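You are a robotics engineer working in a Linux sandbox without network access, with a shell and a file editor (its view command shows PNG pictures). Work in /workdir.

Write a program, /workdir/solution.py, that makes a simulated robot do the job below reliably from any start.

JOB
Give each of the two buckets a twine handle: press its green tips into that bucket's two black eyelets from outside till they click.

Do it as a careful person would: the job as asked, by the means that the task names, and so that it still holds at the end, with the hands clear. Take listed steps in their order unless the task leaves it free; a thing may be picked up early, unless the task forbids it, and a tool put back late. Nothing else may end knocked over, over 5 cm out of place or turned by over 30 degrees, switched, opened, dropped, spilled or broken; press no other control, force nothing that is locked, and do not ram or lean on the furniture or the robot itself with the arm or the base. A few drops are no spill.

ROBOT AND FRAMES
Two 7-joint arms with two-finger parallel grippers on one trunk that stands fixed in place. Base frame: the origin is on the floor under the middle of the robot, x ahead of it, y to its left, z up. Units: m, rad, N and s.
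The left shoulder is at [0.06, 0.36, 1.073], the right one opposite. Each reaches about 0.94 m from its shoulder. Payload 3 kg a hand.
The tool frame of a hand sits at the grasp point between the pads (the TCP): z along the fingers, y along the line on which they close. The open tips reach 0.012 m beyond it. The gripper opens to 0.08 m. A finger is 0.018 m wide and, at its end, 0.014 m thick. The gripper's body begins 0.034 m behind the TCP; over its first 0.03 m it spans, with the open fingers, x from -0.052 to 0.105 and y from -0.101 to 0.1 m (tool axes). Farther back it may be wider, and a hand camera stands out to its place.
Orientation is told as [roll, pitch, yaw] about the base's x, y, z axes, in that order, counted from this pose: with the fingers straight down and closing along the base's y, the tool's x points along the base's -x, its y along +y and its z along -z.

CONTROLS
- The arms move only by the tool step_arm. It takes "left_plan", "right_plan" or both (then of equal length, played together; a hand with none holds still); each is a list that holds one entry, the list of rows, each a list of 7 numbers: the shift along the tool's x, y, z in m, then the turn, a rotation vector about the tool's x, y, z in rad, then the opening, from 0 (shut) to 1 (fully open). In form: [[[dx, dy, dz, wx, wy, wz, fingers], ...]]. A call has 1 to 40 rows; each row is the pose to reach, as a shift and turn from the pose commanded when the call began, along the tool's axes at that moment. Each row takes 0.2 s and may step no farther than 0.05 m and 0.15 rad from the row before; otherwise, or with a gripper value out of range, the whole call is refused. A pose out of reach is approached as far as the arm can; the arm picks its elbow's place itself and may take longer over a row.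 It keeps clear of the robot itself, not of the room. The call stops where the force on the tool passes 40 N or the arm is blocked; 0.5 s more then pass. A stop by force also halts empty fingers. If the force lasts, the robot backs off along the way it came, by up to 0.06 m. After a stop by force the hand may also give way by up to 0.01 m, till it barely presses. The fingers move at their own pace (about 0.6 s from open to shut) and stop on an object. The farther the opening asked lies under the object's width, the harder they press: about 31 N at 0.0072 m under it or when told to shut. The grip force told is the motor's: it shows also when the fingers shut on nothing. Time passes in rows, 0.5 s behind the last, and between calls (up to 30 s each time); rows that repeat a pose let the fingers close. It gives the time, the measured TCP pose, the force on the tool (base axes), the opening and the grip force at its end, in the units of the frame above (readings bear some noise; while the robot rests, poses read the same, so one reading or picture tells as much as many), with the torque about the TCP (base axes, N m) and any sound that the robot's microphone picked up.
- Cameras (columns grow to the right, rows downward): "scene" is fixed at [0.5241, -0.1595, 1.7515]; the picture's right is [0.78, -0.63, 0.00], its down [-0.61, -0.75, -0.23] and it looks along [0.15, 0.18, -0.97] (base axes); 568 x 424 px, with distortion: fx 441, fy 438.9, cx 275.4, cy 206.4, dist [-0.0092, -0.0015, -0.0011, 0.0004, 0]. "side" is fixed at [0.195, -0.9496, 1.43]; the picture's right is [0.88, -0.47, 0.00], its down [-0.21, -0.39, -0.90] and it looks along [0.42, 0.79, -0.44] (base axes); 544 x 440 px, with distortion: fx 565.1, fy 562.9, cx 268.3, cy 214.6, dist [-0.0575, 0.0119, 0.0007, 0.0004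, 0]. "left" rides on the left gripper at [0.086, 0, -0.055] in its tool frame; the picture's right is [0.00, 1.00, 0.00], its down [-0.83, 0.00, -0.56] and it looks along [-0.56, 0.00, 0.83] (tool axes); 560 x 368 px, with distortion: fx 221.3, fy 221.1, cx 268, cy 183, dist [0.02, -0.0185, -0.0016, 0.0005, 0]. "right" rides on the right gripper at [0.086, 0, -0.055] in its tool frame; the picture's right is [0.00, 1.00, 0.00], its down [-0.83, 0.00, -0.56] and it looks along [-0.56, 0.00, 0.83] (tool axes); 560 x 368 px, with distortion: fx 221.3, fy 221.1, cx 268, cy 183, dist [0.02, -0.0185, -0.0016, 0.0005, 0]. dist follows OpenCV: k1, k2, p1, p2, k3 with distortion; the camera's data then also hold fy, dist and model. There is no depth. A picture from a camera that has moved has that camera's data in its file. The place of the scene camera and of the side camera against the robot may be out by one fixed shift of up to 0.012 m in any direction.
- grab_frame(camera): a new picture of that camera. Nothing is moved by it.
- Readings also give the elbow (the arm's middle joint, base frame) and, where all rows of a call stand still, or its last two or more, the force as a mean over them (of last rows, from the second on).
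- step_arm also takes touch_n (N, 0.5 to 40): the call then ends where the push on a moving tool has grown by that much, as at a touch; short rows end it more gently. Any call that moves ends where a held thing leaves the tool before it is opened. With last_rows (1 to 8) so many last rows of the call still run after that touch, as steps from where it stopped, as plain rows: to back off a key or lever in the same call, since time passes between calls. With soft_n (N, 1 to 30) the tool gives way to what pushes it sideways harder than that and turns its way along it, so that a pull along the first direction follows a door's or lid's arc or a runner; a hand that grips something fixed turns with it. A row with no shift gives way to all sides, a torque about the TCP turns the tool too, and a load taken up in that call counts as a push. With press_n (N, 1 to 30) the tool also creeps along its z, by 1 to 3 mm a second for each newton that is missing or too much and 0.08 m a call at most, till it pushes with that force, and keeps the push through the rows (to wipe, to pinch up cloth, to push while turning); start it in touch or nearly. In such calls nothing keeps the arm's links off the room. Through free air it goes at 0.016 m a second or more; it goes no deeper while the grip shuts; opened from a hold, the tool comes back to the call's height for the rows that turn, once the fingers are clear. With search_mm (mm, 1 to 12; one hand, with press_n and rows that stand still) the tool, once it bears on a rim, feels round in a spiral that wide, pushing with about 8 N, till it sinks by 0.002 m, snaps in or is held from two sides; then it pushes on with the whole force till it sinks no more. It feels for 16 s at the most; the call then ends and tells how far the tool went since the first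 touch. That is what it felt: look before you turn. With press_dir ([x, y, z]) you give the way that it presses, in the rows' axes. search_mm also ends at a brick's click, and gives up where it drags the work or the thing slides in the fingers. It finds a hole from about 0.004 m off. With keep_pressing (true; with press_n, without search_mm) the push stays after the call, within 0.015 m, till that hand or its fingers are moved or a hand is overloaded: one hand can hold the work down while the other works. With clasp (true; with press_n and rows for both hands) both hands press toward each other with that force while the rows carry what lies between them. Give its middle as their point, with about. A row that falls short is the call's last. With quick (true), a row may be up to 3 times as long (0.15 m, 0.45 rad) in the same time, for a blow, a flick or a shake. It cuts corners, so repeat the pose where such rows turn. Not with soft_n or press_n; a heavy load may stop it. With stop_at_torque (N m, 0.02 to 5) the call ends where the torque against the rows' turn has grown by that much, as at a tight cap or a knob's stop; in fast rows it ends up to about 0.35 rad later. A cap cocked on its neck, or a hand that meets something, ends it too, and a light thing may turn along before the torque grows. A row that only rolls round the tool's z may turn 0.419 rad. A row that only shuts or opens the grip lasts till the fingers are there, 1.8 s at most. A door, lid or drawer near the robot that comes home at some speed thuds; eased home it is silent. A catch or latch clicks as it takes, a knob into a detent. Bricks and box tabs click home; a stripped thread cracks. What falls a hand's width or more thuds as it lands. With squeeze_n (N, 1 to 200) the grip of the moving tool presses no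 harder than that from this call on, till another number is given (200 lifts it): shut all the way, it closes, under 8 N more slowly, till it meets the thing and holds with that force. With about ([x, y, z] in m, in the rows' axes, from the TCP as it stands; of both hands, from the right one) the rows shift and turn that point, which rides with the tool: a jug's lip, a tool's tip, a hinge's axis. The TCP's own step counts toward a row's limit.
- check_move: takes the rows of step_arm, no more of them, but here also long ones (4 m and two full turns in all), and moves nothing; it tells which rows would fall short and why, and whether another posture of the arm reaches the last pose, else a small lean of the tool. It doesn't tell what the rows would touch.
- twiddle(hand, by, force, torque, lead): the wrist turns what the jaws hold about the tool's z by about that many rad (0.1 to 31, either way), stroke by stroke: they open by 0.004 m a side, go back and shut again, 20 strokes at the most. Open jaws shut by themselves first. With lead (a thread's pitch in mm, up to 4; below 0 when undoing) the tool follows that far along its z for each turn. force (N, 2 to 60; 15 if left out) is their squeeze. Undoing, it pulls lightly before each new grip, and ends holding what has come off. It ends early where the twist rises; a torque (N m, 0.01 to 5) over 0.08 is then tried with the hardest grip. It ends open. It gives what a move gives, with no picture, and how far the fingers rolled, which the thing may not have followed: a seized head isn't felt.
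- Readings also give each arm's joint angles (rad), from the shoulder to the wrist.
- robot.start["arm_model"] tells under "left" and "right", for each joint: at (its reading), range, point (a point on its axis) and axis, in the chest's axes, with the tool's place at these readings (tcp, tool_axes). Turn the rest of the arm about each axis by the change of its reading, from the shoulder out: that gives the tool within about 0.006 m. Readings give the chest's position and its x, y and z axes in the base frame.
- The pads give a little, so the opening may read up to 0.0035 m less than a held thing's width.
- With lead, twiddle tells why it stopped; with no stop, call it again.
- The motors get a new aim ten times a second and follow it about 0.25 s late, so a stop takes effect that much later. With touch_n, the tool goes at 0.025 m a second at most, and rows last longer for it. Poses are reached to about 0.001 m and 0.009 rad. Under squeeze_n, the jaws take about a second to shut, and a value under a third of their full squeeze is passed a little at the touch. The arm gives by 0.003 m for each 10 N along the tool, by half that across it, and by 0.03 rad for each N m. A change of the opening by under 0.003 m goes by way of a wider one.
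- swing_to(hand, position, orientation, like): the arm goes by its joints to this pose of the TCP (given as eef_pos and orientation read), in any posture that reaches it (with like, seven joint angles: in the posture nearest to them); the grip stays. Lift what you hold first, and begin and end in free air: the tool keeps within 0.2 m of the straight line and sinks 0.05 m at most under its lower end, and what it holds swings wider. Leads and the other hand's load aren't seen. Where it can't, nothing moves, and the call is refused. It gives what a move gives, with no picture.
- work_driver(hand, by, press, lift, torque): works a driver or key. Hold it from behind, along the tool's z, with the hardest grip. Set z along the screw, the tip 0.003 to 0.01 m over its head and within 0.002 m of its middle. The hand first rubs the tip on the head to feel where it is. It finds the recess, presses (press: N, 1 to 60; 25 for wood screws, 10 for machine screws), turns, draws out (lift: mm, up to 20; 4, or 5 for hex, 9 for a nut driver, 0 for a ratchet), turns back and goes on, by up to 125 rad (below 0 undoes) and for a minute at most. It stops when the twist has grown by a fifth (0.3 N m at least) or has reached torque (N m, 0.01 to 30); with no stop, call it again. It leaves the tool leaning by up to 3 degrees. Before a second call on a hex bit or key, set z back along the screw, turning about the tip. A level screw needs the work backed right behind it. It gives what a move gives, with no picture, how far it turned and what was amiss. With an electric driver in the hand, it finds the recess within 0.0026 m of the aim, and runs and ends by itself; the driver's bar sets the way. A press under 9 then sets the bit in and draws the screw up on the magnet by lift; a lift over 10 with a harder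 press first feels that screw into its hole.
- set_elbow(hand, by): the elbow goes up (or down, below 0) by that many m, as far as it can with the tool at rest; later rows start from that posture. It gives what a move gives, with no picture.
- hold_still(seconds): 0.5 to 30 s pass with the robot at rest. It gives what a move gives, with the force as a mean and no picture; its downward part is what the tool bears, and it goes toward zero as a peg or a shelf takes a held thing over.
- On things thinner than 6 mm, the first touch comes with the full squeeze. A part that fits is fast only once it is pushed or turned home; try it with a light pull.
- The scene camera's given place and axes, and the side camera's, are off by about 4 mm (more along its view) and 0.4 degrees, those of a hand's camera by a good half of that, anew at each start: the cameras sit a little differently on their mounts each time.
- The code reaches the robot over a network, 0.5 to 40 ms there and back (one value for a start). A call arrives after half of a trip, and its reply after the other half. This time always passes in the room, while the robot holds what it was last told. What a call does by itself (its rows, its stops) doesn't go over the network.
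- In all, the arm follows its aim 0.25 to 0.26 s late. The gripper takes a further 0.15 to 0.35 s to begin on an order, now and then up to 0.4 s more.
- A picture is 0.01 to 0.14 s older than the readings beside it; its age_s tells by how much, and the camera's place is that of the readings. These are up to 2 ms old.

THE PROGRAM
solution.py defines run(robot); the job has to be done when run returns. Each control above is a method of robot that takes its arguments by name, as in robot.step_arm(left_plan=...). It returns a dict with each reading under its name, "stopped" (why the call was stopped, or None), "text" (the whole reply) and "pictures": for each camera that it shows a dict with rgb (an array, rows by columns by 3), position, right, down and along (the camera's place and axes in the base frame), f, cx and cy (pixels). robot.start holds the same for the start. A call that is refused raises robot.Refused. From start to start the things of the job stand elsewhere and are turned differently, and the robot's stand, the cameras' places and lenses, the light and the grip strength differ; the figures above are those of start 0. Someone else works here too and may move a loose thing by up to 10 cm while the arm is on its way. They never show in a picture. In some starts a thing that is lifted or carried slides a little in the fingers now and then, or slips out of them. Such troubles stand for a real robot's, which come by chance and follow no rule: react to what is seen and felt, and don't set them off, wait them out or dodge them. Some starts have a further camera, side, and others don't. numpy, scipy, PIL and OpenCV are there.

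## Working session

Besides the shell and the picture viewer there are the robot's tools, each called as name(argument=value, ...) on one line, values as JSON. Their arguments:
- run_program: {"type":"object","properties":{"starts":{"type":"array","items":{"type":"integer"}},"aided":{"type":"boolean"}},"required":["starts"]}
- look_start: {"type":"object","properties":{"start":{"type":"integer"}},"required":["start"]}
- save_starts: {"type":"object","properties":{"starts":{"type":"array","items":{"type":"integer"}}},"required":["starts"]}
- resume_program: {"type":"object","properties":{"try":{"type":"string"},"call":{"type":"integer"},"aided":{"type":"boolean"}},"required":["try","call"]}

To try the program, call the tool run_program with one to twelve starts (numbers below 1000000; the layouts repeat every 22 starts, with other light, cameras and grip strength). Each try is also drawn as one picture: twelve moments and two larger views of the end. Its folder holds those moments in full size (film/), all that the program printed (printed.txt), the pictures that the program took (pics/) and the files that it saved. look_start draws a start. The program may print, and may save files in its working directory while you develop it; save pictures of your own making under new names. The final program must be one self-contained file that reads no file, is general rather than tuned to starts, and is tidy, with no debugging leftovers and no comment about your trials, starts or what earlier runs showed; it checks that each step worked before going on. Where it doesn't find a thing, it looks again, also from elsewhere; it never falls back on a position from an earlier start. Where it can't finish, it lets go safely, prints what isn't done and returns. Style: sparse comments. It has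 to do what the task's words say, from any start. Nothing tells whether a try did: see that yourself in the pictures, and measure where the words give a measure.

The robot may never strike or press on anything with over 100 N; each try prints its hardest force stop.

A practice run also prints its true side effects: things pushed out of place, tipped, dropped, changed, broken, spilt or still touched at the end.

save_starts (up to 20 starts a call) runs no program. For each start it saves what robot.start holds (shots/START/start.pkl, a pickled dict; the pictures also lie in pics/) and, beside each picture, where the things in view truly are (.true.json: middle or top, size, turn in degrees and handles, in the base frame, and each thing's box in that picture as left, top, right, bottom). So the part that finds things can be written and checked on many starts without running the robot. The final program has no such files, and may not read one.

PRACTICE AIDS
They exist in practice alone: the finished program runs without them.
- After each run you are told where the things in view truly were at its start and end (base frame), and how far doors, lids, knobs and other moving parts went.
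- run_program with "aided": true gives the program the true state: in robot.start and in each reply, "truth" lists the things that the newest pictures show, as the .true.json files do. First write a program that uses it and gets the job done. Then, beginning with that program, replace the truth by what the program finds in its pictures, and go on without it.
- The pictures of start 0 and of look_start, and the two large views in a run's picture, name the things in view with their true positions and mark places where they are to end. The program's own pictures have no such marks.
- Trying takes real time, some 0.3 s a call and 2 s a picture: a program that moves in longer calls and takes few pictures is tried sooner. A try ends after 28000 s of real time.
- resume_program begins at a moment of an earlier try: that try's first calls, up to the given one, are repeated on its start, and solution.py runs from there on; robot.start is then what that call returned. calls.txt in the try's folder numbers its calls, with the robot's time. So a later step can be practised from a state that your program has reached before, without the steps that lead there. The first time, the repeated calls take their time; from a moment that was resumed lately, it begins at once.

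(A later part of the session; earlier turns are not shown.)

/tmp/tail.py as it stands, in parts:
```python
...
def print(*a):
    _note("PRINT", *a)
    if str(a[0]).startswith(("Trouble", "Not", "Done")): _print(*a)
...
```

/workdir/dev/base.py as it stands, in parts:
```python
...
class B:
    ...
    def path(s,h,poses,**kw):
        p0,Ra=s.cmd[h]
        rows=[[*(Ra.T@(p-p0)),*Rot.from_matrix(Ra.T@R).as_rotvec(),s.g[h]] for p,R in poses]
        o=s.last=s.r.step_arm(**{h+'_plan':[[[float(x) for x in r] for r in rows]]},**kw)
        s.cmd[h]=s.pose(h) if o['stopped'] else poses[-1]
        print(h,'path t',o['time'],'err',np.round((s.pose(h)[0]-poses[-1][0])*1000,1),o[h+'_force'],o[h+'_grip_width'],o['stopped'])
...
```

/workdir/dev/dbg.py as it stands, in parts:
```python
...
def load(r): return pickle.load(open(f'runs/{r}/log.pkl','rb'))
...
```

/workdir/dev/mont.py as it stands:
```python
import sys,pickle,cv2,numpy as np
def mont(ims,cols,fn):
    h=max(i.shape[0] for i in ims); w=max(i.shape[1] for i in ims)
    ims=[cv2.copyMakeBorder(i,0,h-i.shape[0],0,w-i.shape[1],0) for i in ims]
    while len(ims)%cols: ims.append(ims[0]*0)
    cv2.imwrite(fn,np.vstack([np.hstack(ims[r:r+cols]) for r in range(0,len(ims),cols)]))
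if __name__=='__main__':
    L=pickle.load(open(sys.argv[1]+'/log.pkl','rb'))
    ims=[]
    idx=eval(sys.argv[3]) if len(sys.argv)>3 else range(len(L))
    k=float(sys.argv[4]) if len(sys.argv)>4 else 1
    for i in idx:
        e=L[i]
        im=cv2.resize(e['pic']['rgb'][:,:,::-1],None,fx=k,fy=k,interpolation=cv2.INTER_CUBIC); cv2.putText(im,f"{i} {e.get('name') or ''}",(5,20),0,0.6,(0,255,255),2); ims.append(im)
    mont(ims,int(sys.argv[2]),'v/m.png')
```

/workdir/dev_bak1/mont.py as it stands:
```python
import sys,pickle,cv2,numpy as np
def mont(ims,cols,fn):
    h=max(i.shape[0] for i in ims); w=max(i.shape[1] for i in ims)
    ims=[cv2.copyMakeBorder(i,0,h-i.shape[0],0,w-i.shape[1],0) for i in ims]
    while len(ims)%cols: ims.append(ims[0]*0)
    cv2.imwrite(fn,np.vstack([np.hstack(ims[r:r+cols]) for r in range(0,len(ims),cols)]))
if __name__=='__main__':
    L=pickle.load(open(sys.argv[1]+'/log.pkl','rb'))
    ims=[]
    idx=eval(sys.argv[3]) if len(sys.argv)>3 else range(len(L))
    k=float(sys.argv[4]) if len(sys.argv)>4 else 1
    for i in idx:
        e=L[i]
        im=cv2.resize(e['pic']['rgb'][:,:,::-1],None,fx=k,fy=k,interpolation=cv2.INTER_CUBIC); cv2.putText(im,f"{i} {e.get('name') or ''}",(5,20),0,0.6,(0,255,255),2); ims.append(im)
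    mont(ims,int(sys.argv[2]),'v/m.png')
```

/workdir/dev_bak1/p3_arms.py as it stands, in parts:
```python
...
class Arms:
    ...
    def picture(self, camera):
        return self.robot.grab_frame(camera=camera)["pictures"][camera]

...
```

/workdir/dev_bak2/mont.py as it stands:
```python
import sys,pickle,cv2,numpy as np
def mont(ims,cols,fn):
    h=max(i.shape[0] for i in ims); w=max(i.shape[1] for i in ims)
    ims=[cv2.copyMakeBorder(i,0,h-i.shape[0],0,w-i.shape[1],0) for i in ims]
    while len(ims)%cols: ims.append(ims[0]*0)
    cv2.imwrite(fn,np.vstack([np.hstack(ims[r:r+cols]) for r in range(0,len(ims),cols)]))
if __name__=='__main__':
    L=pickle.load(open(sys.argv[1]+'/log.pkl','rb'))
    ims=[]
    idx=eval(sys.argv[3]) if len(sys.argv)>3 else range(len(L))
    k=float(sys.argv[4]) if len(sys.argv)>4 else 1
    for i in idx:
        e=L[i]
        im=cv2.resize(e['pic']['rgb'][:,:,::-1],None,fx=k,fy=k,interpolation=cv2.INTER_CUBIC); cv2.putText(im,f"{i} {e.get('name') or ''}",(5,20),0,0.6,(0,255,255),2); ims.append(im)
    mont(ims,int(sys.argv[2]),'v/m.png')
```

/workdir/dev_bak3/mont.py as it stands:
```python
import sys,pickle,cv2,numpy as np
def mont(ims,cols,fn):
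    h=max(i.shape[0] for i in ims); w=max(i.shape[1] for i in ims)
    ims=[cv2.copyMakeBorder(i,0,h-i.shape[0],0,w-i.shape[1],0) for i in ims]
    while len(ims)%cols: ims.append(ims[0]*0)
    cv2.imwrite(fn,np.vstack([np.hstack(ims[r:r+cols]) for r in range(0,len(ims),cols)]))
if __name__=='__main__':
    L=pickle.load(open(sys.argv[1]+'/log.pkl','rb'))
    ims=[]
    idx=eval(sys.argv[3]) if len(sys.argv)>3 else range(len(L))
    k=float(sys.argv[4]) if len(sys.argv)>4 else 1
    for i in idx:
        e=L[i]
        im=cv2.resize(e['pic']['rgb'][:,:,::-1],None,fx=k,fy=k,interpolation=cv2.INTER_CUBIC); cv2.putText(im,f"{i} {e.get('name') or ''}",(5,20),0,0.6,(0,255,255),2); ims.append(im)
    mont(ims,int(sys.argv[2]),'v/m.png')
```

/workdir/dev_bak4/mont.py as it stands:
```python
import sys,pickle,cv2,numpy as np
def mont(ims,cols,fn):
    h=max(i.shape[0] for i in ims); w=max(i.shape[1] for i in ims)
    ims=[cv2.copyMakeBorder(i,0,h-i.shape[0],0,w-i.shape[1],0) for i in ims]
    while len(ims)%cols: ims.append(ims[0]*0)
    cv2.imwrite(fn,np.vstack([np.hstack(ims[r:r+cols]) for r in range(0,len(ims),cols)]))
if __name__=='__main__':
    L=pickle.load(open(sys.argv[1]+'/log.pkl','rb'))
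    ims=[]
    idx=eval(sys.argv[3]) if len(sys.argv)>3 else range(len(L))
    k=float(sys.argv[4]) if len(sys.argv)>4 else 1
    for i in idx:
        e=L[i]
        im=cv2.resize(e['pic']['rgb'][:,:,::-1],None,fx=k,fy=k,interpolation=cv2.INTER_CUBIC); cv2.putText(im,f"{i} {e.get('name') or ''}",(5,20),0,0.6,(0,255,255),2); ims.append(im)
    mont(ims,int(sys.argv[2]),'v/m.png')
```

```bash
cd /workdir && for d in runs/029_* runs/030_* runs/031_*; do echo "$d printed=[$(cat $d/printed.txt)] pics=$(ls $d/pics/*.png | wc -l) same=$(cmp -s $d/solution.py solution.py && echo y)"; done; head -c 700 runs/031_start320/pics/$(ls runs/031_start320/pics | grep json | sed -n 10p); echo; awk '{print $4}' runs/031_start320/calls.txt | sort | uniq -c; sed -n 1,400p dev/p4_job.py
```

```text
runs/029_start300 printed=[] pics=50 same=y
runs/029_start301 printed=[] pics=51 same=y
runs/029_start302 printed=[] pics=50 same=y
runs/029_start303 printed=[] pics=50 same=y
runs/029_start304 printed=[] pics=54 same=y
runs/029_start305 printed=[] pics=50 same=y
runs/030_start306 printed=[] pics=51 same=y
runs/030_start307 printed=[] pics=50 same=y
runs/030_start308 printed=[] pics=50 same=y
runs/030_start309 printed=[] pics=50 same=y
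runs/030_start310 printed=[] pics=52 same=y
runs/030_start311 printed=[] pics=51 same=y
runs/030_start312 printed=[] pics=50 same=y
runs/030_start313 printed=[] pics=50 same=y
runs/031_start314 printed=[] pics=50 same=y
runs/031_start315 printed=[] pics=53 same=y
runs/031_start316 printed=[] pics=50 same=y
runs/031_start317 printed=[] pics=51 same=y
runs/031_start318 printed=[] pics=50 same=y
runs/031_start319 printed=[] pics=52 same=y
runs/031_start320 printed=[] pics=56 same=y
runs/031_start321 printed=[] pics=50 same=y
{"position": [0.5606, -0.2537, 1.0946], "right": [0.001, 1.0, 0.0017], "down": [0.9431, -0.0015, 0.3325], "along": [0.3325, 0.0013, -0.9431], "f": 221.3, "cx": 268.0, "cy": 183.0, "fy": 221.1, "dist": [0.02, -0.0185, -0.0016, 0.0005, 0], "model": "radial", "age_s": 0.019}
      4 check_move
     52 grab_frame
    222 step_arm


# ---------------------------------------------------------------- the job

ATTEMPTS = 8
PRESS_LIMIT = 10
NUDGES = [(0, 0), (0, 0), (0, 0.0018), (0, -0.0018)]


@contextmanager
def reporting():
    try:
        yield
    except Trouble as trouble:
        print(f"Trouble: {trouble}.")


def pair_up(known, sighted, limit):
    """Pairs of a known thing and the sighting that belongs to it."""
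    if not known or not sighted:
        return []
    distances = np.array([[length(thing.centre - seen.centre) for seen in sighted] for thing in known])
    pairs = zip(*linear_sum_assignment(np.sqrt(np.minimum(distances, limit))))
    return [(known[row], sighted[column]) for row, column in pairs if distances[row, column] < limit]


def survey_pose(x, y, yaw=0.0):
    return make_pose([x, y, 1.02], yaw, yaw, 15 * DEG)


class Job:
    """Each bucket and each twine is named after the hand on whose side it stands."""

    def __init__(self, robot):
        self.arms = Arms(robot)
        self.table = None
        self.buckets = {}
        self.tips = {hand: [] for hand in HANDS}
        self.held = {hand: None for hand in HANDS}

    def loose_tips(self):
        return [tip for hand in HANDS for tip in self.tips[hand] if tip not in self.held.values()]

    def planner(self, side):
        return Planner(self.table, self.buckets[side], self.buckets[OTHER[side]], self.loose_tips())

    # Looking

    def first_look(self):
        arms, start = self.arms, self.arms.robot.start
        pictures = start["pictures"]
        first = {hand: View(pictures[hand], start[f"{hand}_grip_width"]) for hand in HANDS}
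        buckets = find_buckets(list(first.values()))[:2] or find_buckets([View(pictures["scene"])])[:2]
        middle = np.mean([bucket.centre[1] for bucket in buckets] or [0.0])
        self.go_surveying(middle)
        for hand in HANDS:
            arms.trim[hand] = Trim()
            view = arms.look(hand)
            arms.trim[hand] = Trim(camera_shift([first[hand], view]), camera_gains(view))
        views = []
        for more in self.viewpoints(middle):
            views += more
            buckets = sorted(find_buckets(views)[:2], key=lambda bucket: -bucket.centre[1])
            if len(buckets) < 2 or any(bucket.angle is None for bucket in buckets):
                continue
            self.buckets, self.table = dict(zip(HANDS, buckets)), Table(views, buckets)
            tips = self.sight_tips(views)
            if len(tips) >= 4:
                return self.share_out(tips)
        raise Trouble("the two buckets and four tips were not all found")

    def go_surveying(self, middle):
        for hand in sorted(HANDS, key=lambda hand: SIDE[hand] * (self.arms.pose(hand)[1] - middle)):
            self.arms.travel(hand, survey_pose(0.63, middle + 0.22 * SIDE[hand]), FULL_OPENING)

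    def viewpoints(self, middle):
        """Yields pictures of the table, from a new place each time."""
        arms = self.arms
        self.go_surveying(middle)
        yield [arms.look(hand) for hand in HANDS]
        for (x, aside, yaw), hand in itertools.product([(0.7, 0.3, -1.5), (0.55, 0.08, 0), (0.74, 0.12, -2.8)], HANDS):
            arms.park(OTHER[hand])
            arms.travel(hand, survey_pose(x, middle + aside * SIDE[hand], yaw * SIDE[hand]), FULL_OPENING)
            yield [arms.look(hand)]

    def share_out(self, tips):
        """The two tips of one twine lie side by side."""
        pairs = sorted(itertools.combinations(tips, 2), key=lambda pair: length(pair[0].centre - pair[1].centre))
        twines = [pairs[0], next(pair for pair in pairs if not set(pair) & set(pairs[0]))]
        twines.sort(key=lambda pair: -pair[0].centre[1] - pair[1].centre[1])
        self.tips = {hand: list(pair) for hand, pair in zip(HANDS, twines)}

    def sight_tips(self, views):
        buckets = self.buckets.values()
        aloft = [point for bucket in buckets for point in bucket.seated_tips()]
        aloft += [self.arms.pose(hand)[:3] for hand in HANDS if isinstance(self.held[hand], Tip)]
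        spots = [(view, spot) for view in views for spot in green_spots(view, buckets, self.table, aloft)]
        tips = []
        for view, spot in sorted(spots, key=lambda found: length(found[0].origin - found[1])):
            if all(length(spot - tip.centre) > 0.012 for tip in tips) and (tip := fit_tip(view, spot)):
                tips.append(tip)
        return tips

    def observe(self, views, limit=0.13):
        """Updates the buckets and loose tips that the views show, and returns them."""
        known = list(self.buckets.values())
        buckets = pair_up(known, find_buckets(views, [bucket.centre for bucket in known]), limit)
        for bucket, seen in buckets:
            if steepest_sight(views, seen.centre) > 0.58 or length(seen.centre - bucket.centre) > 0.015:
                bucket.update(seen)
        tips = pair_up(self.loose_tips(), self.sight_tips(views), limit)
        for tip, seen in tips:
            tip.update(seen)
        return [thing for thing, _ in buckets + tips]

    def survey(self, side):
        """Looks from as many places as it takes to see a bucket and its loose tips; returns views and tips."""
        bucket = self.buckets[side]
        middle = np.mean([each.centre[1] for each in self.buckets.values()])
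        views = []
        for more in self.viewpoints(middle):
            views += more
            found = self.observe(views, 0.5)
            if bucket in found and all(tip in found and tip.sure for tip in self.tips[side]):
                break
        if bucket not in found:
            raise Trouble(f"the {side} bucket was not found")
        return views, [tip for tip in self.tips[side] if tip in found]

    def check_seated(self, side):
        """A tip that has come out of its eyelet is to be fitted again."""
        bucket, (views, _) = self.buckets[side], self.survey(side)
        strays = [tip for tip in self.sight_tips(views)
                  if all(length(tip.centre - known.centre) > 0.02 for known in self.loose_tips())]
        for eyelet, point in zip(list(bucket.filled), bucket.seated_tips()):
            shown = [shows_tip(view, point) for view in views if view.sees(point[None], [bucket])[0]]
            if strays and shown and not any(shown):
                bucket.filled.remove(eyelet)
                self.tips[side].append(strays.pop())

    # Handling a bucket

    def make_way(self, hand, pose):
        """Draws the other hand back with its tip until this one is free to move above pose."""
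        arms, other = self.arms, OTHER[hand]
        for _ in range(4):
            if not self.holds_tip_aloft(other) or arms.can_reach(hand, raised(pose, HOVER_Z), pose):
                return
            arms.go(other, moved(arms.pose(other), -0.018 * heading(arms.pose(other)[3])), step=0.01)
        raise Trouble("the hands are in each other's way")

    def grip_bucket(self, side, stroke):
        arms, bucket, hand = self.arms, self.buckets[side], stroke.grip.hand
        pose = rim_pose(bucket.place, stroke.grip)
        for _ in range(3):
            self.make_way(hand, pose)
            arms.travel(hand, raised(pose, HOVER_Z), RIM_OPENING)
            if bucket not in self.observe([arms.look(hand)]):
                raise Trouble(f"the {side} bucket is not where it was")
            if not self.planner(side).without(*self.tips[side]).can_make(stroke, bucket.place, 0.006):
                raise Trouble(f"the way of the {side} bucket is no longer free")
            pose = rim_pose(bucket.place, stroke.grip)
            if length((pose - arms.pose(hand))[:2]) < 0.015:
                break
        else:
            raise Trouble(f"the {side} bucket keeps moving")
        arms.go(hand, moved(pose, 0.035 * -rotation_of(pose)[:, 2]))
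        arms.go(hand, pose, touch_n=4)
        arms.settle(hand, pose)
        self.held[hand], bucket.handled_from = bucket, bucket.home
        arms.set_opening(hand, 0)
        if arms.width(hand) > 0.004:
            raise Trouble(f"the {hand} hand has caught more than the bucket's wall")

    def feel_bucket(self, bucket, grip):
        """Updates a held bucket's place from the hand that holds it."""
        pose = self.arms.pose(grip.hand)
        outward = pose[3] - grip.side * np.pi / 2
        bucket.centre = at_height(pose, TABLE_Z) - RIM_GRIP_R * heading(outward)
        bucket.angle += wrap(outward - grip.bearing - bucket.angle)

    def make_stroke(self, side, stroke):
        """Takes the bucket by the rim and brings it to the stroke's end; the hand keeps its hold."""
        arms, bucket, hand = self.arms, self.buckets[side], stroke.grip.hand
        self.grip_bucket(side, stroke)
        change, path = stroke.end - bucket.place, rim_pose(places_between(bucket.place, stroke.end), stroke.grip)
        try:
            if length(change[:2]) > 0.004 or abs(change[2]) > 5 * DEG:
                bucket.angle += change[2] / 2
                arms.go(hand, *(moved(pose, -0.0005 * UP) for pose in path))
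        finally:
            self.feel_bucket(bucket, stroke.grip)

    def let_go(self, hand):
        arms = self.arms
        arms.set_opening(hand, RIM_OPENING)
        self.held[hand] = None
        pose = arms.pose(hand)
        self.make_way(hand, pose)
        arms.go(hand, moved(pose, 0.03 * -rotation_of(pose)[:, 2]), raised(pose, max(HOVER_Z, pose[2] + 0.05)))

    def move_bucket(self, side, strokes):
        for stroke in strokes:
            self.arms.park(OTHER[stroke.grip.hand])
            self.make_stroke(side, stroke)
            self.let_go(stroke.grip.hand)

    def put_back(self, side):
        """While the other bucket is still to be done, it is left some more room."""
        self.survey(side)
        planner, spare = self.planner(side), 0.025 if self.tips[OTHER[side]] else 0
        strokes = planner.route_home(spare) or planner.without(*self.tips[side]).route_home(spare)
        if strokes is None:
            raise Trouble(f"there is no way to put the {side} bucket back")
        self.move_bucket(side, strokes)
        self.check_seated(side)
        if not self.buckets[side].at_home:
            raise Trouble(f"the {side} bucket is not back in its place")

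    # Handling a tip

    def grasp_pose(self, hand, tip, slants):
        slant = self.planner(hand).slant_now(hand, tip, slants)
        if slant is None:
            raise Trouble("the tip can't be taken as it lies now")
        return tip_pose(tip, slant), tip_opening(slant)

    def close_on_tip(self, hand, tip, slants):
        """Grips the tip at one of these slants, and returns that slant."""
        arms = self.arms
        arms.park(OTHER[hand])
        pose, opening = self.grasp_pose(hand, tip, slants)
        for _ in range(4):
            arms.travel(hand, raised(pose, HOVER_Z), opening)
            if tip not in self.observe([arms.look(hand)]):
                raise Trouble("the tip is not where it was")
            pose, opening = self.grasp_pose(hand, tip, slants)
            if length((pose - arms.pose(hand))[:2]) < 0.015:
                break
        else:
            raise Trouble("the tip keeps moving")
        arms.travel(hand, raised(pose, HOVER_Z), opening)
        arms.settle(hand, raised(pose, HOVER_Z), 0.002)
        arms.go(hand, moved(pose, 0.03 * UP), touch_n=5)
        slant, close = wrap(pose[3] - tip.angle), fit_tip(arms.look(hand), tip.centre)
        if close is None or length(close.centre - tip.centre) > 0.008:
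            raise Trouble("the tip is not under the hand")
        tip.update(close)
        if abs(wrap(tip.angle + slant - pose[3])) > 20 * DEG or (slants is PIN_AHEAD and not tip.sure):
            raise Trouble("the tip points another way")
        pose = tip_pose(tip, slant)
        arms.settle(hand, moved(pose, 0.012 * UP))
        arms.follow(hand, [pose], touch_n=3)
        arms.settle(hand, pose)
        self.held[hand] = tip
        arms.set_opening(hand, 0)
        if not 0.009 < arms.width(hand) < 0.0135:
            raise Trouble("the fingers missed the tip")
        return slant

    def take_tip(self, hand, tip, slants):
        """Returns the angle between hand and held tip.

        Fingers that close at a slant straighten the tip but may push it along, so they take it afresh.
        """
        slant = self.close_on_tip(hand, tip, slants)
        for _ in range(2):
            if abs(wrap(slant, np.pi)) > 5 * DEG:
                self.let_go(hand)
                slant = self.close_on_tip(hand, tip, slants)
        return slant - wrap(slant, np.pi)

    def carry_tip(self, hand, goal):
        """Lifts the tip and takes it the short way round its bucket."""
        arms, centre = self.arms, self.buckets[hand].centre
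        start, goal = arms.pose(hand), unwound(hand, goal)
        offsets = np.array([start[:3], goal[:3]]) - centre
        first, last = azimuth(offsets)
        path = np.linspace(start, goal, 12)
        radii = np.maximum(np.linspace(*length(offsets[:, :2]), 12), STANDOFF_R)
        path[:, :3] = centre + radii[:, None] * heading(np.linspace(first, first + wrap(last - first), 12))
        past_neighbour = self.planner(hand).neighbour_gap(path[:, :3]).min() > 0.03
        path[:, 2] = EYELET_Z + TIP_AXIS_BELOW if past_neighbour else HOVER_Z
        arms.go(hand, raised(start, max(start[2], TIP_GRIP_Z + 0.02)), raised(start, path[0, 2]), *path, step=0.02)

    def put_down(self, hand, slant=0.0):
        """Lays the held tip where it can be taken again."""
        arms, tip = self.arms, self.held[hand]
        self.observe([arms.look(each) for each in HANDS])
        arms.park(OTHER[hand])
        spot = self.planner(hand).resting_place(hand, slant)
        if spot is None:
            raise Trouble("there is no room to lay the tip down")
        pose = tip_pose(spot, slant)
        self.carry_tip(hand, pose)
        arms.go(hand, raised(pose, arms.pose(hand)[2]))
        arms.go(hand, moved(pose, 0.02 * UP), touch_n=5)
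        arms.follow(hand, [pose], touch_n=2)
        tip.centre, tip.angle, tip.evidence = spot.centre, spot.angle, 0.0
        self.let_go(hand)

    def shift_tip(self, hand, tips):
        """Takes a tip that lies awkwardly, whichever way round the hand fits, and lays it down better."""
        for tip in tips:
            strokes = self.planner(hand).route_clear(hand, tip)
            if strokes is not None:
                self.move_bucket(hand, strokes)
                self.put_down(hand, self.take_tip(hand, tip, EITHER_WAY))
                return
        self.put_back(hand)

    def aim(self, hand, plan, nudge):
        """The pose at which the held tip's pin touches the eyelet's hole, and the way into it."""
        arms, bucket = self.arms, self.buckets[hand]
        self.feel_bucket(bucket, plan.holding.grip)
        arms.go(hand, moved(eyelet_pose(bucket.place, plan.eyelet, STANDOFF_R), -0.001 * UP), step=0.01)
        view = arms.look(hand)
        held, hole = held_tip(view), find_hole(view, bucket.centre, bucket.angle + plan.eyelet * np.pi)
        if held is None or hole is None:
            raise Trouble("the held tip or the eyelet is not where it should be")
        (nose, lean), outward = held, azimuth(hole - bucket.centre)
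        pose = make_pose(hole + nudge[0] * heading(outward + np.pi / 2) + nudge[1] * UP, outward + np.pi, outward, lean)
        return moved(pose, -rotation_of(pose) @ nose), -heading(outward)

    def press_in(self, hand, touching, inward):
        """Presses the held tip in, step by step; returns whether it has clicked home."""
        arms = self.arms
        clicks, rest = arms.clicks, arms.force(hand)
        arms.go(hand, moved(touching, -0.004 * inward), step=0.005, touch_n=4)
        arms.settle(hand, moved(touching, -0.004 * inward), 0.0006)
        arms.go(hand, moved(touching, 0.003 * inward), step=0.002)
        for _ in range(9):
            if arms.clicks > clicks or (rest - arms.force(hand)) @ inward > PRESS_LIMIT:
                break
            arms.go(hand, moved(arms.pose(hand), 0.002 * inward), step=0.001)
        if arms.clicks > clicks:
            arms.go(hand, moved(arms.pose(hand), -0.003 * inward), step=0.001)
            return True
        # A tip that withstands a pull has clicked unheard.
        stopped = arms.follow(hand, [moved(touching, -0.012 * inward)], step=0.002, touch_n=PRESS_LIMIT + 8)
        return bool(stopped) and arms.width(hand) > 0.009 and (arms.pose(hand) - touching)[:3] @ inward > 0.003

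    def seat_tip(self, hand, plan):
        arms, bucket = self.arms, self.buckets[hand]
        self.move_bucket(hand, plan.turning)
        self.take_tip(hand, plan.tip, PIN_AHEAD)
        end = plan.holding.end
        beyond = max((bucket.centre - at_height(end, TABLE_Z)) @ heading(end[2] + plan.eyelet * np.pi), 0)
        self.carry_tip(hand, eyelet_pose(end, plan.eyelet, STANDOFF_R + beyond))
        if not self.holds_tip_aloft(hand):
            raise Trouble("the tip has slipped out of the fingers")
        self.make_stroke(hand, plan.holding)
        if not any(self.press_in(hand, *self.aim(hand, plan, nudge)) for nudge in NUDGES):
            raise Trouble("the tip didn't click")
        self.feel_bucket(bucket, plan.holding.grip)
        self.let_go(hand)
        if not shows_tip(arms.look(hand), eyelet_point(bucket.place, plan.eyelet, EYELET_R + BLOCK_LENGTH / 2)):
            raise Trouble("the tip didn't stay in the eyelet")
        bucket.filled.append(plan.eyelet)
        self.tips[hand].remove(plan.tip)
        self.let_go(OTHER[hand])

    # The whole job

    def holds_tip_aloft(self, hand):
        return (isinstance(self.held[hand], Tip) and self.arms.width(hand) > 0.009
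                and self.arms.pose(hand)[2] > TIP_GRIP_Z + 0.012)

    def free_hands(self):
        """Lets go of the bucket, and lays down a tip that is still held."""
        for hand in sorted(HANDS, key=lambda hand: isinstance(self.held[hand], Tip)):
            if isinstance(self.held[hand], Tip):
                self.held[hand].centre, self.held[hand].evidence = at_height(self.arms.pose(hand), TIP_Z), 0.0
            for _ in range(3):
                if self.holds_tip_aloft(hand):
                    with reporting():
                        self.put_down(hand)
            if self.held[hand] is not None:
                with reporting():
                    self.let_go(hand)

    def persist(self, step, *arguments):
        """Tries a step until it works or has failed too often; returns whether it worked."""
        for _ in range(ATTEMPTS):
            with reporting():
                step(*arguments)
                return True
            self.free_hands()
        return False

    def fit_handle(self, side):
        while self.tips[side]:
            _, tips = self.survey(side)
            if not tips:
                raise Trouble(f"no loose tip of the {side} twine is to be seen")
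            plan = self.planner(side).best_plan(side, [tip for tip in tips if tip.sure])
            if plan is None:
                self.shift_tip(side, tips)
                raise Trouble(f"no tip of the {side} twine could be fitted from where it lay")
            self.seat_tip(side, plan)
```

```bash
cd /workdir && sed -n 400,460p dev/p4_job.py; python - <<'E'
import json,glob,os
# camera heights per picture: a low picture = one close look before gripping a tip on the table
for d in sorted(glob.glob('runs/029_*')+glob.glob('runs/030_*')+glob.glob('runs/031_*')):
    z=[]
    for f in sorted(glob.glob(d+'/pics/*.json')):
        if 'true' in f: continue
        j=json.load(open(f)); n=os.path.basename(f)
        if 'left' in n or 'right' in n: z.append((n.split('_')[1][0],j['position'][2]))
    low=[h for h,v in z if v<0.87]
    aim=[h for h,v in z if 0.87<=v<0.955]
    print(d,len(z),'table looks',''.join(low),'eyelet looks',''.join(aim))
E
```

```text
            self.seat_tip(side, plan)

    def work(self):
        if not self.persist(self.first_look):
            print("Not done: the buckets and tips were not found, so no handle is fitted.")
            return
        for side in 2 * HANDS:
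            if self.tips[side] or not self.buckets[side].at_home:
                self.persist(self.fit_handle, side)
                self.persist(self.put_back, side)
        for hand in HANDS:
            self.persist(self.arms.park, hand)
        for side, bucket in self.buckets.items():
            if len(bucket.filled) < 2:
                print(f"Not done: {2 - len(bucket.filled)} of the {side} bucket's eyelets got no tip.")
            if not bucket.at_home:
                print(f"Not done: the {side} bucket is not back in its place.")


def run(robot):
    Job(robot).work()
runs/029_start300 48 table looks llrr eyelet looks llrr
runs/029_start301 49 table looks llrr eyelet looks llrr
runs/029_start302 48 table looks llrr eyelet looks llrr
runs/029_start303 48 table looks llrr eyelet looks llrr
runs/029_start304 52 table looks llllrr eyelet looks llrr
runs/029_start305 48 table looks llrr eyelet looks llrr
runs/030_start306 49 table looks llrr eyelet looks llrr
runs/030_start307 48 table looks llrr eyelet looks llrr
runs/030_start308 48 table looks llrr eyelet looks llrr
runs/030_start309 48 table looks llrr eyelet looks llrr
runs/030_start310 50 table looks llrrr eyelet looks llrr
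runs/030_start311 49 table looks llrr eyelet looks lllrr
runs/030_start312 48 table looks llrr eyelet looks llrr
runs/030_start313 48 table looks llrr eyelet looks llrr
runs/031_start314 48 table looks llrr eyelet looks llrr
runs/031_start315 51 table looks llrrr eyelet looks llrr
runs/031_start316 48 table looks llrr eyelet looks llrr
runs/031_start317 49 table looks llrr eyelet looks llrr
runs/031_start318 48 table looks llrr eyelet looks llrr
runs/031_start319 50 table looks lllrr eyelet looks llrr
runs/031_start320 54 table looks lllrrrr eyelet looks llrr
runs/031_start321 48 table looks llrr eyelet looks llrr
```

```bash
cd /workdir && python - <<'E'
import cv2,glob,sys
sys.path.insert(0,'dev')
from mont import mont
ims=[]
for d in sorted(glob.glob('runs/029_*')+glob.glob('runs/030_*')+glob.glob('runs/031_*'))[10:]:
    im=cv2.imread(sorted(glob.glob(d+'/film/*.png'))[-1])[:,70:570].copy()
    cv2.putText(im,d[-3:],(5,22),0,0.8,(0,255,255),2); ims.append(im)
mont(ims,4,'v/ends_310_321.png')
E
```

```text
(no output)
```

View /workdir/v/ends_310_321.png

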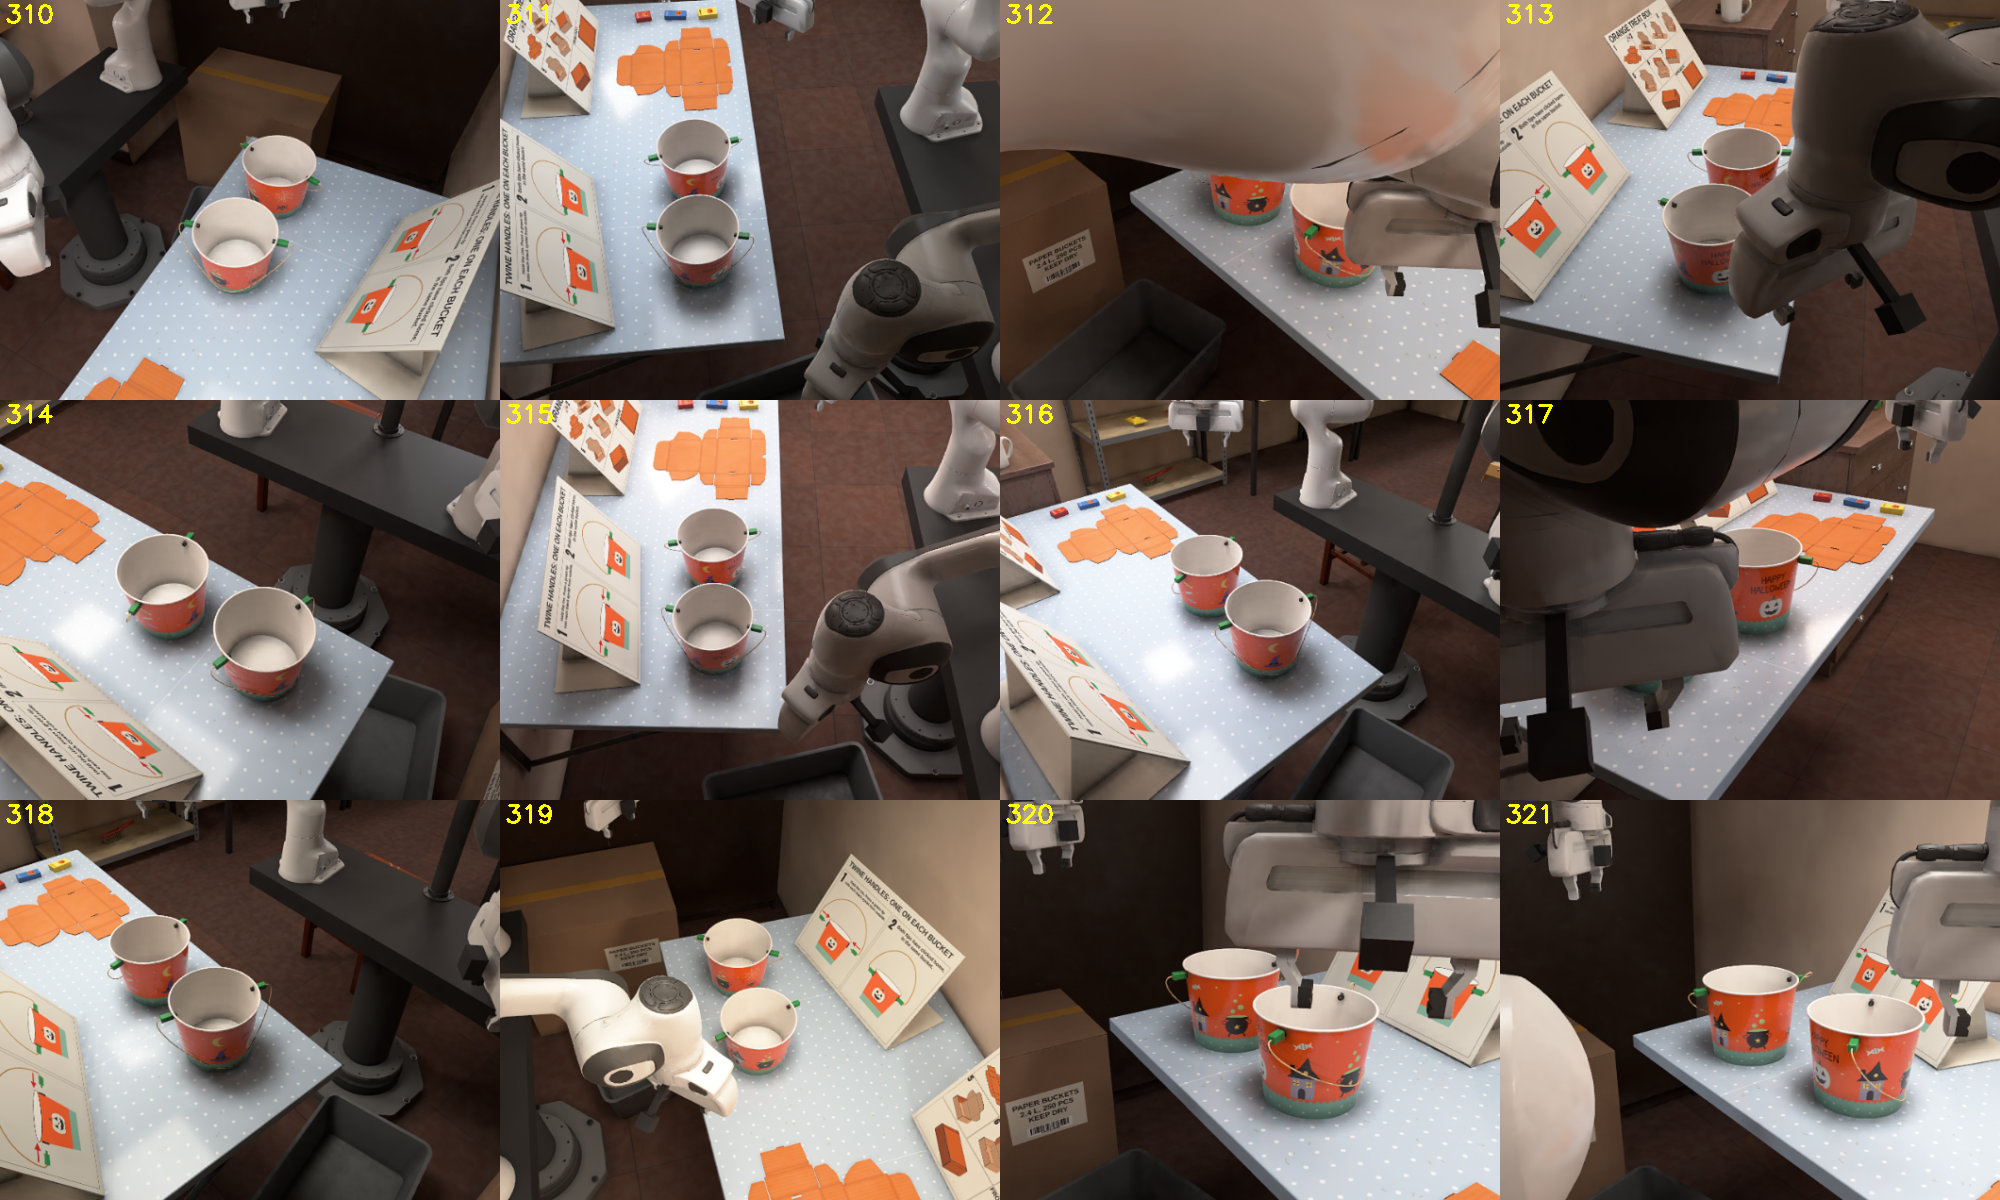

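```bash
cd /workdir && python - <<'E'
import numpy as np,json,glob,os,cv2,sys
T={300:[(.801,.178,.621,.222),(.8,-.015,.617,-.053)],301:[(.669,.078,.837,-.001),(.661,-.236,.812,-.126)],302:[(.617,.116,.8,.077),(.64,-.165,.818,-.109)],303:[(.779,.127,.599,.177),(.807,-.046,.635,-.117)],304:[(.619,.222,.802,.177),(.631,-.055,.813,-.01)],305:[(.8,.026,.618,.066),(.619,-.208,.802,-.166)],306:[(.683,.216,.828,.098),(.612,-.109,.791,-.057)],307:[(.8,.026,.616,.066),(.621,-.214,.801,-.16)],308:[(.795,.097,.629,.183),(.799,-.065,.616,-.105)],309:[(.802,.032,.619,.064),(.618,-.208,.799,-.164)],310:[(.801,.028,.619,.067),(.619,-.201,.802,-.163)],311:[(.803,.028,.62,.066),(.619,-.203,.802,-.166)],312:[(.798,.077,.615,.117),(.619,-.153,.804,-.114)],313:[(.8,.126,.618,.168),(.8,-.061,.617,-.102)],314:[(.799,.124,.619,.171),(.801,-.067,.617,-.099)],315:[(.8,.128,.619,.173),(.631,-.103,.813,-.064)],316:[(.617,.118,.799,.079),(.79,-.108,.612,-.164)],317:[(.844,-.013,.689,.091),(.618,-.202,.801,-.169)],318:[(.62,.069,.8,.025),(.616,-.208,.798,-.17)],319:[(.806,.005,.648,.103),(.619,-.209,.802,-.167)],320:[(.801,.078,.618,.115),(.788,-.103,.612,-.167)],321:[(.783,.126,.601,.169),(.801,-.043,.643,-.143)]}
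d={k:[round(float(np.hypot(a-c,b-e)),4) for a,b,c,e in v] for k,v in T.items()}
print(d); a=np.array(list(d.values())); print(a.min(),a.max())
sys.path.insert(0,'dev')
from mont import mont
ims=[]
for f in sorted(glob.glob('runs/030_start311/pics/*_left.json')):
    j=json.load(open(f))
    if 0.87<=j['position'][2]<0.955:
        print(f,j['position']); im=cv2.imread(f[:-4]+'png'); cv2.putText(im,'311 '+os.path.basename(f)[:3],(5,22),0,0.7,(0,255,255),2); ims.append(im)
for s in (320,321):
    for h in ('left','right'):
        f=sorted(glob.glob(f'runs/031_start{s}/pics/*_{h}.png'))[-1]
        im=cv2.imread(f); cv2.putText(im,f'{s} '+os.path.basename(f)[:-4],(5,22),0,0.7,(0,255,255),2); ims.append(im)
mont(ims,3,'v/check_311_320_321.png')
E
grep -n "def fit_\|^import\|^from\|open(\|truth" solution.py; md5sum solution.py
```

```text
{300: [0.1853, 0.1869], 301: [0.1856, 0.1868], 302: [0.1871, 0.1866], 303: [0.1868, 0.1861], 304: [0.1885, 0.1875], 305: [0.1863, 0.1878], 306: [0.1869, 0.1864], 307: [0.1883, 0.1879], 308: [0.187, 0.1873], 309: [0.1858, 0.1863], 310: [0.1861, 0.1869], 311: [0.1869, 0.1867], 312: [0.1873, 0.1891], 313: [0.1868, 0.1875], 314: [0.186, 0.1868], 315: [0.1865, 0.1861], 316: [0.1861, 0.1866], 317: [0.1867, 0.186], 318: [0.1853, 0.1859], 319: [0.1859, 0.1878], 320: [0.1867, 0.1873], 321: [0.187, 0.187]}
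0.1853 0.1891
runs/030_start311/pics/049_left.json [0.5625, 0.2023, 0.9194]
runs/030_start311/pics/062_left.json [0.563, 0.2028, 0.9187]
runs/030_start311/pics/121_left.json [0.7917, 0.1256, 0.9202]
6:import itertools
7:from collections import namedtuple
8:from contextlib import contextmanager
9:from dataclasses import dataclass, field, replace
11:import cv2
12:import numpy as np
13:from scipy import ndimage
14:from scipy.optimize import linear_sum_assignment, minimize
15:from scipy.spatial.transform import Rotation
310:def fit_rim(views, rough):
429:def fit_tip(view, near):
1406:    def fit_handle(self, side):
cbdbeed5e9a913413779baebcd53e513  solution.py
```

View /workdir/v/check_311_320_321.png

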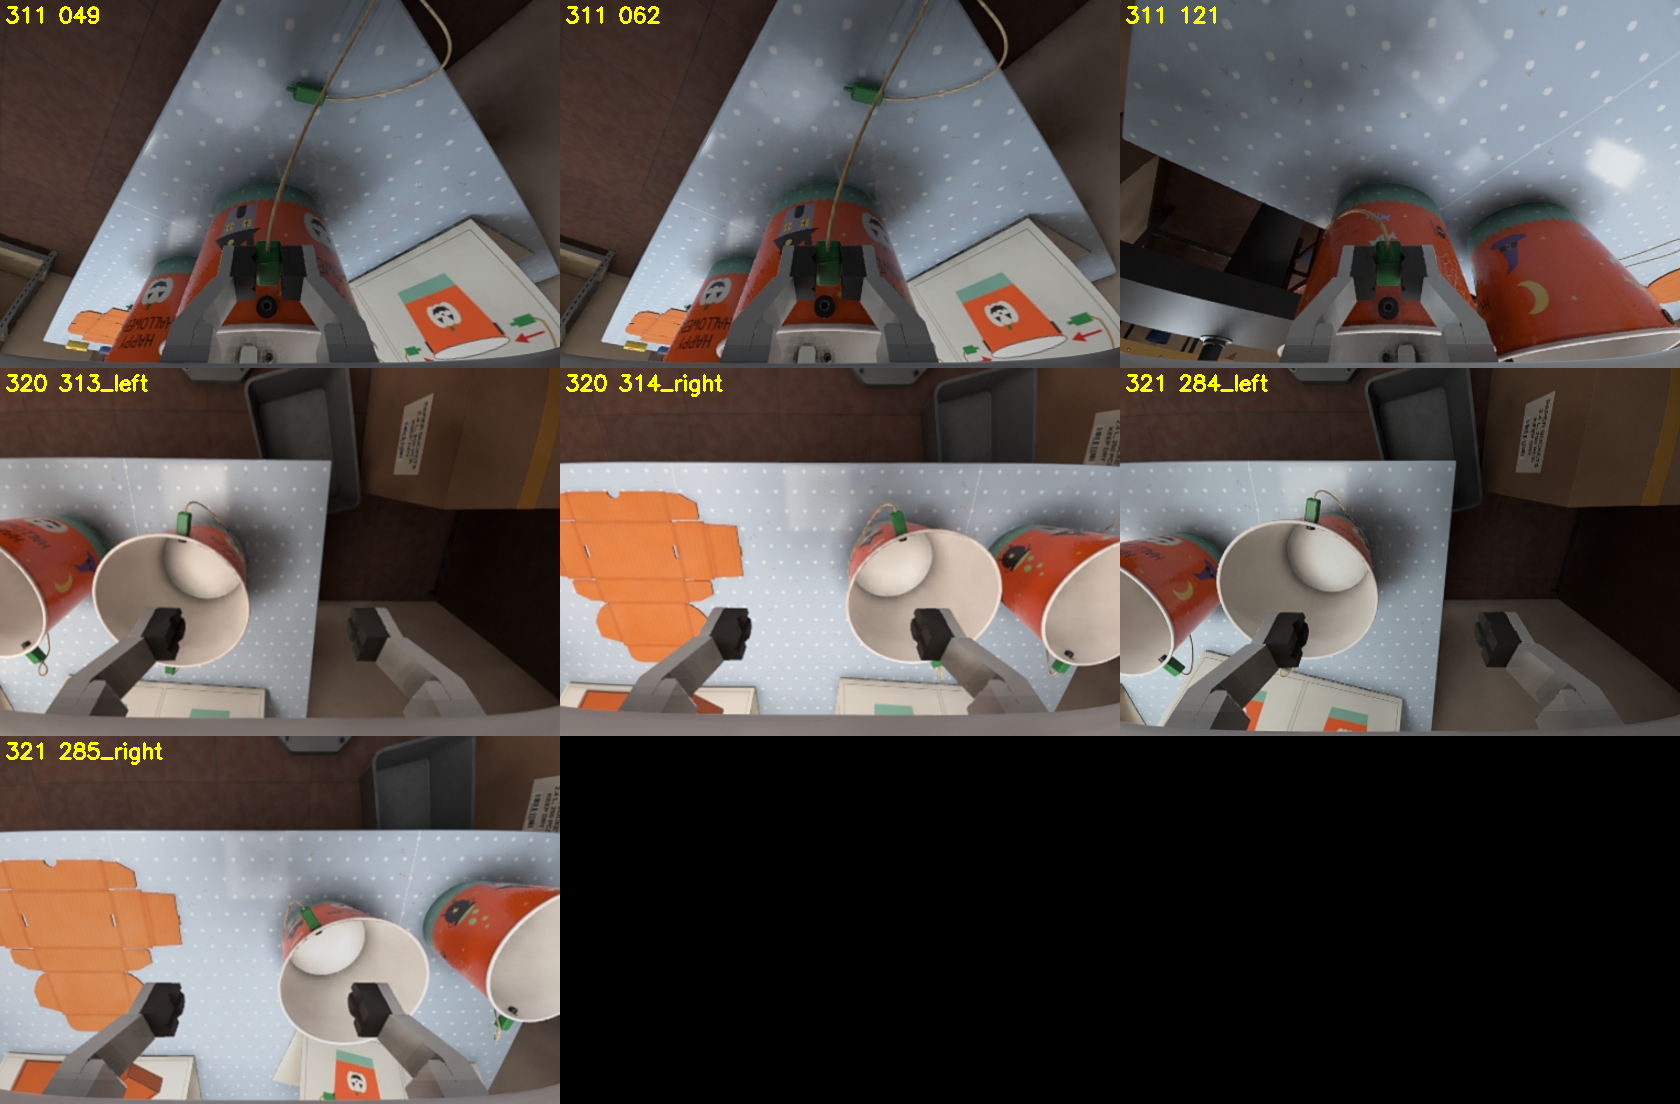

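```bash
cd /workdir && grep -n "clicks" solution.py; python - <<'E'
import json,glob,os
# After the aiming picture: durations of the calls up to the next picture. A heard click is followed by a 3-row back-off;
# without a click comes the slow guarded pull instead.
for s in (304,307,311,312,318):
    d=glob.glob(f'runs/03[01]_start{s}')+glob.glob(f'runs/029_start{s}'); d=d[0]
    calls=[l.split() for l in open(d+'/calls.txt') if l[0].isdigit()]
    t=[float(c[1]) for c in calls]; kind=[c[3] for c in calls]
    grabs=[i for i,k in enumerate(kind) if k=='grab_frame']
    pics=[f for f in sorted(glob.glob(d+'/pics/*.json')) if 'true' not in f and not os.path.basename(f).startswith('000')]
    assert len(pics)==len(grabs),(len(pics),len(grabs))
    for n,(i,f) in enumerate(zip(grabs,pics)):
        if 0.87<=json.load(open(f))['position'][2]<0.955:
            print(s,os.path.basename(f)[:-5],[round(t[k]-t[k-1],1) for k in range(i+1,grabs[n+1])])
E
grep -h -c "snap" runs/0*_start21[0-5]/trace.txt | head; grep -h -B6 -A3 -m1 "snap" $(ls runs/0*_start215/trace.txt | tail -1) | cut -c1-200
```

```text
4:the other hand, which presses a tip into it until it clicks.
933:        self.clicks = 0
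974:        self.clicks += any(line.startswith("heard") and "snap" in line for line in self.state["text"].splitlines())
1343:        clicks, rest = arms.clicks, arms.force(hand)
1348:            if arms.clicks > clicks or (rest - arms.force(hand)) @ inward > PRESS_LIMIT:
1351:        if arms.clicks > clicks:
304 058_left [1.8, 0.7, 1.4, 0.8, 1.0, 0.8, 1.4, 1.1, 1.2]
304 133_left [1.7, 0.7, 0.7, 0.7, 1.4, 1.1, 1.1, 1.3, 1.1, 1.1]
304 206_right [1.7, 0.7, 1.3, 1.1, 1.1, 1.1, 1.1, 1.1, 1.3]
304 256_right [1.8, 0.7, 0.7, 1.3, 0.9, 0.9, 0.9, 0.9, 0.9, 1.3, 1.1, 1.3]
307 047_left [1.8, 0.7, 0.7, 0.7, 0.7, 1.3, 0.9, 0.9, 0.9, 1.0, 1.3, 1.1, 1.3]
307 114_left [1.7, 0.9, 0.7, 0.7, 0.7, 1.3, 1.1, 1.1, 1.1, 1.1, 1.1, 1.3]
307 187_right [1.8, 0.7, 0.7, 0.7, 1.3, 1.1, 1.1, 1.1, 1.1, 1.1, 1.5, 1.3]
307 241_right [1.8, 0.7, 1.3, 1.1, 1.1, 1.1, 1.1, 1.1, 1.3, 1.1, 1.3]
311 049_left [1.7, 0.7, 0.8, 0.7, 1.3, 0.9, 0.9, 0.9, 2.5, 1.1]
311 062_left [1.7, 0.7, 0.7, 1.3, 0.9, 0.9, 0.9, 1.0, 1.0, 1.1, 1.2]
311 121_left [1.8, 0.7, 1.3, 0.9, 0.9, 0.9, 1.3, 1.4, 1.3]
311 193_right [1.7, 0.7, 0.7, 0.7, 1.3, 1.1, 1.1, 1.1, 1.1, 1.1, 1.1, 1.3]
311 250_right [1.8, 0.7, 0.7, 0.7, 0.7, 1.3, 0.9, 0.9, 0.9, 0.9, 1.1, 1.1, 1.1]
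312 055_left [1.8, 0.7, 0.7, 0.8, 1.3, 1.1, 1.1, 1.1, 1.2, 1.1, 1.1, 1.3]
312 116_left [1.8, 0.7, 0.7, 0.7, 0.8, 1.3, 0.9, 0.9, 0.9, 1.0, 1.1, 1.1, 1.1]
312 194_right [1.8, 0.7, 1.4, 1.2, 1.1, 1.1, 1.1, 1.1, 1.5, 1.3]
312 247_right [1.8, 1.3, 1.2, 1.1, 1.1, 1.1, 1.1, 1.1]
318 051_left [1.8, 1.3, 0.9, 0.9, 0.9, 0.9, 0.9, 1.1, 1.2, 1.3]
318 113_left [1.8, 0.7, 1.3, 1.2, 1.1, 1.1, 1.1, 1.1, 1.3, 1.4, 1.1]
318 187_right [1.8, 1.3, 0.9, 0.9, 0.9, 0.9, 1.1, 1.2, 1.3]
318 238_right [1.8, 1.3, 0.9, 1.0, 0.9, 0.9, 1.3, 1.1, 1.1]
4
4
2
4
4
4
4
  [41] t58.1 left 1 rows [0.6309, 0.2319, 0.8799] [  0  -8 -67] F [-0.2, 0.2, 0.6] w 0.011   
  [42] t59.4 left 4 rows [0.6344, 0.226, 0.8798] [  0  -8 -67] F [0.2, 1.1, 0.3] w 0.011   
  [43] t60.5 left 3 rows [0.6345, 0.2253, 0.8801] [  0  -8 -67] F [-1.0, 2.2, -0.3] w 0.011   
  [44] t61.7 left 3 rows [0.6355, 0.2231, 0.8797] [  0  -8 -67] F [-1.5, 5.1, 0.5] w 0.011   
  [45] t62.8 left 3 rows [0.6358, 0.222, 0.8802] [  0  -8 -67] F [-0.6, 5.6, -0.7] w 0.011   
  [46] t63.9 left 3 rows [0.6365, 0.2202, 0.8808] [  0  -8 -67] F [-2.7, 5.7, -1.3] w 0.011   
  [47] t65.0 left 3 rows [0.6376, 0.2183, 0.8807] [  1  -8 -67] F [-1.6, 4.7, -0.1] w 0.011   ['heard: snap']
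  [48] t66.2 left 3 rows [0.637, 0.2193, 0.8802] [  0  -8 -67] F [-1.0, 3.5, -0.4] w 0.011   
>> let_go left
  [49] t67.3 left 1 rows [0.6371, 0.2192, 0.8803] [  0  -8 -67] F [0.2, -0.6, -0.4] w 0.0242   
```

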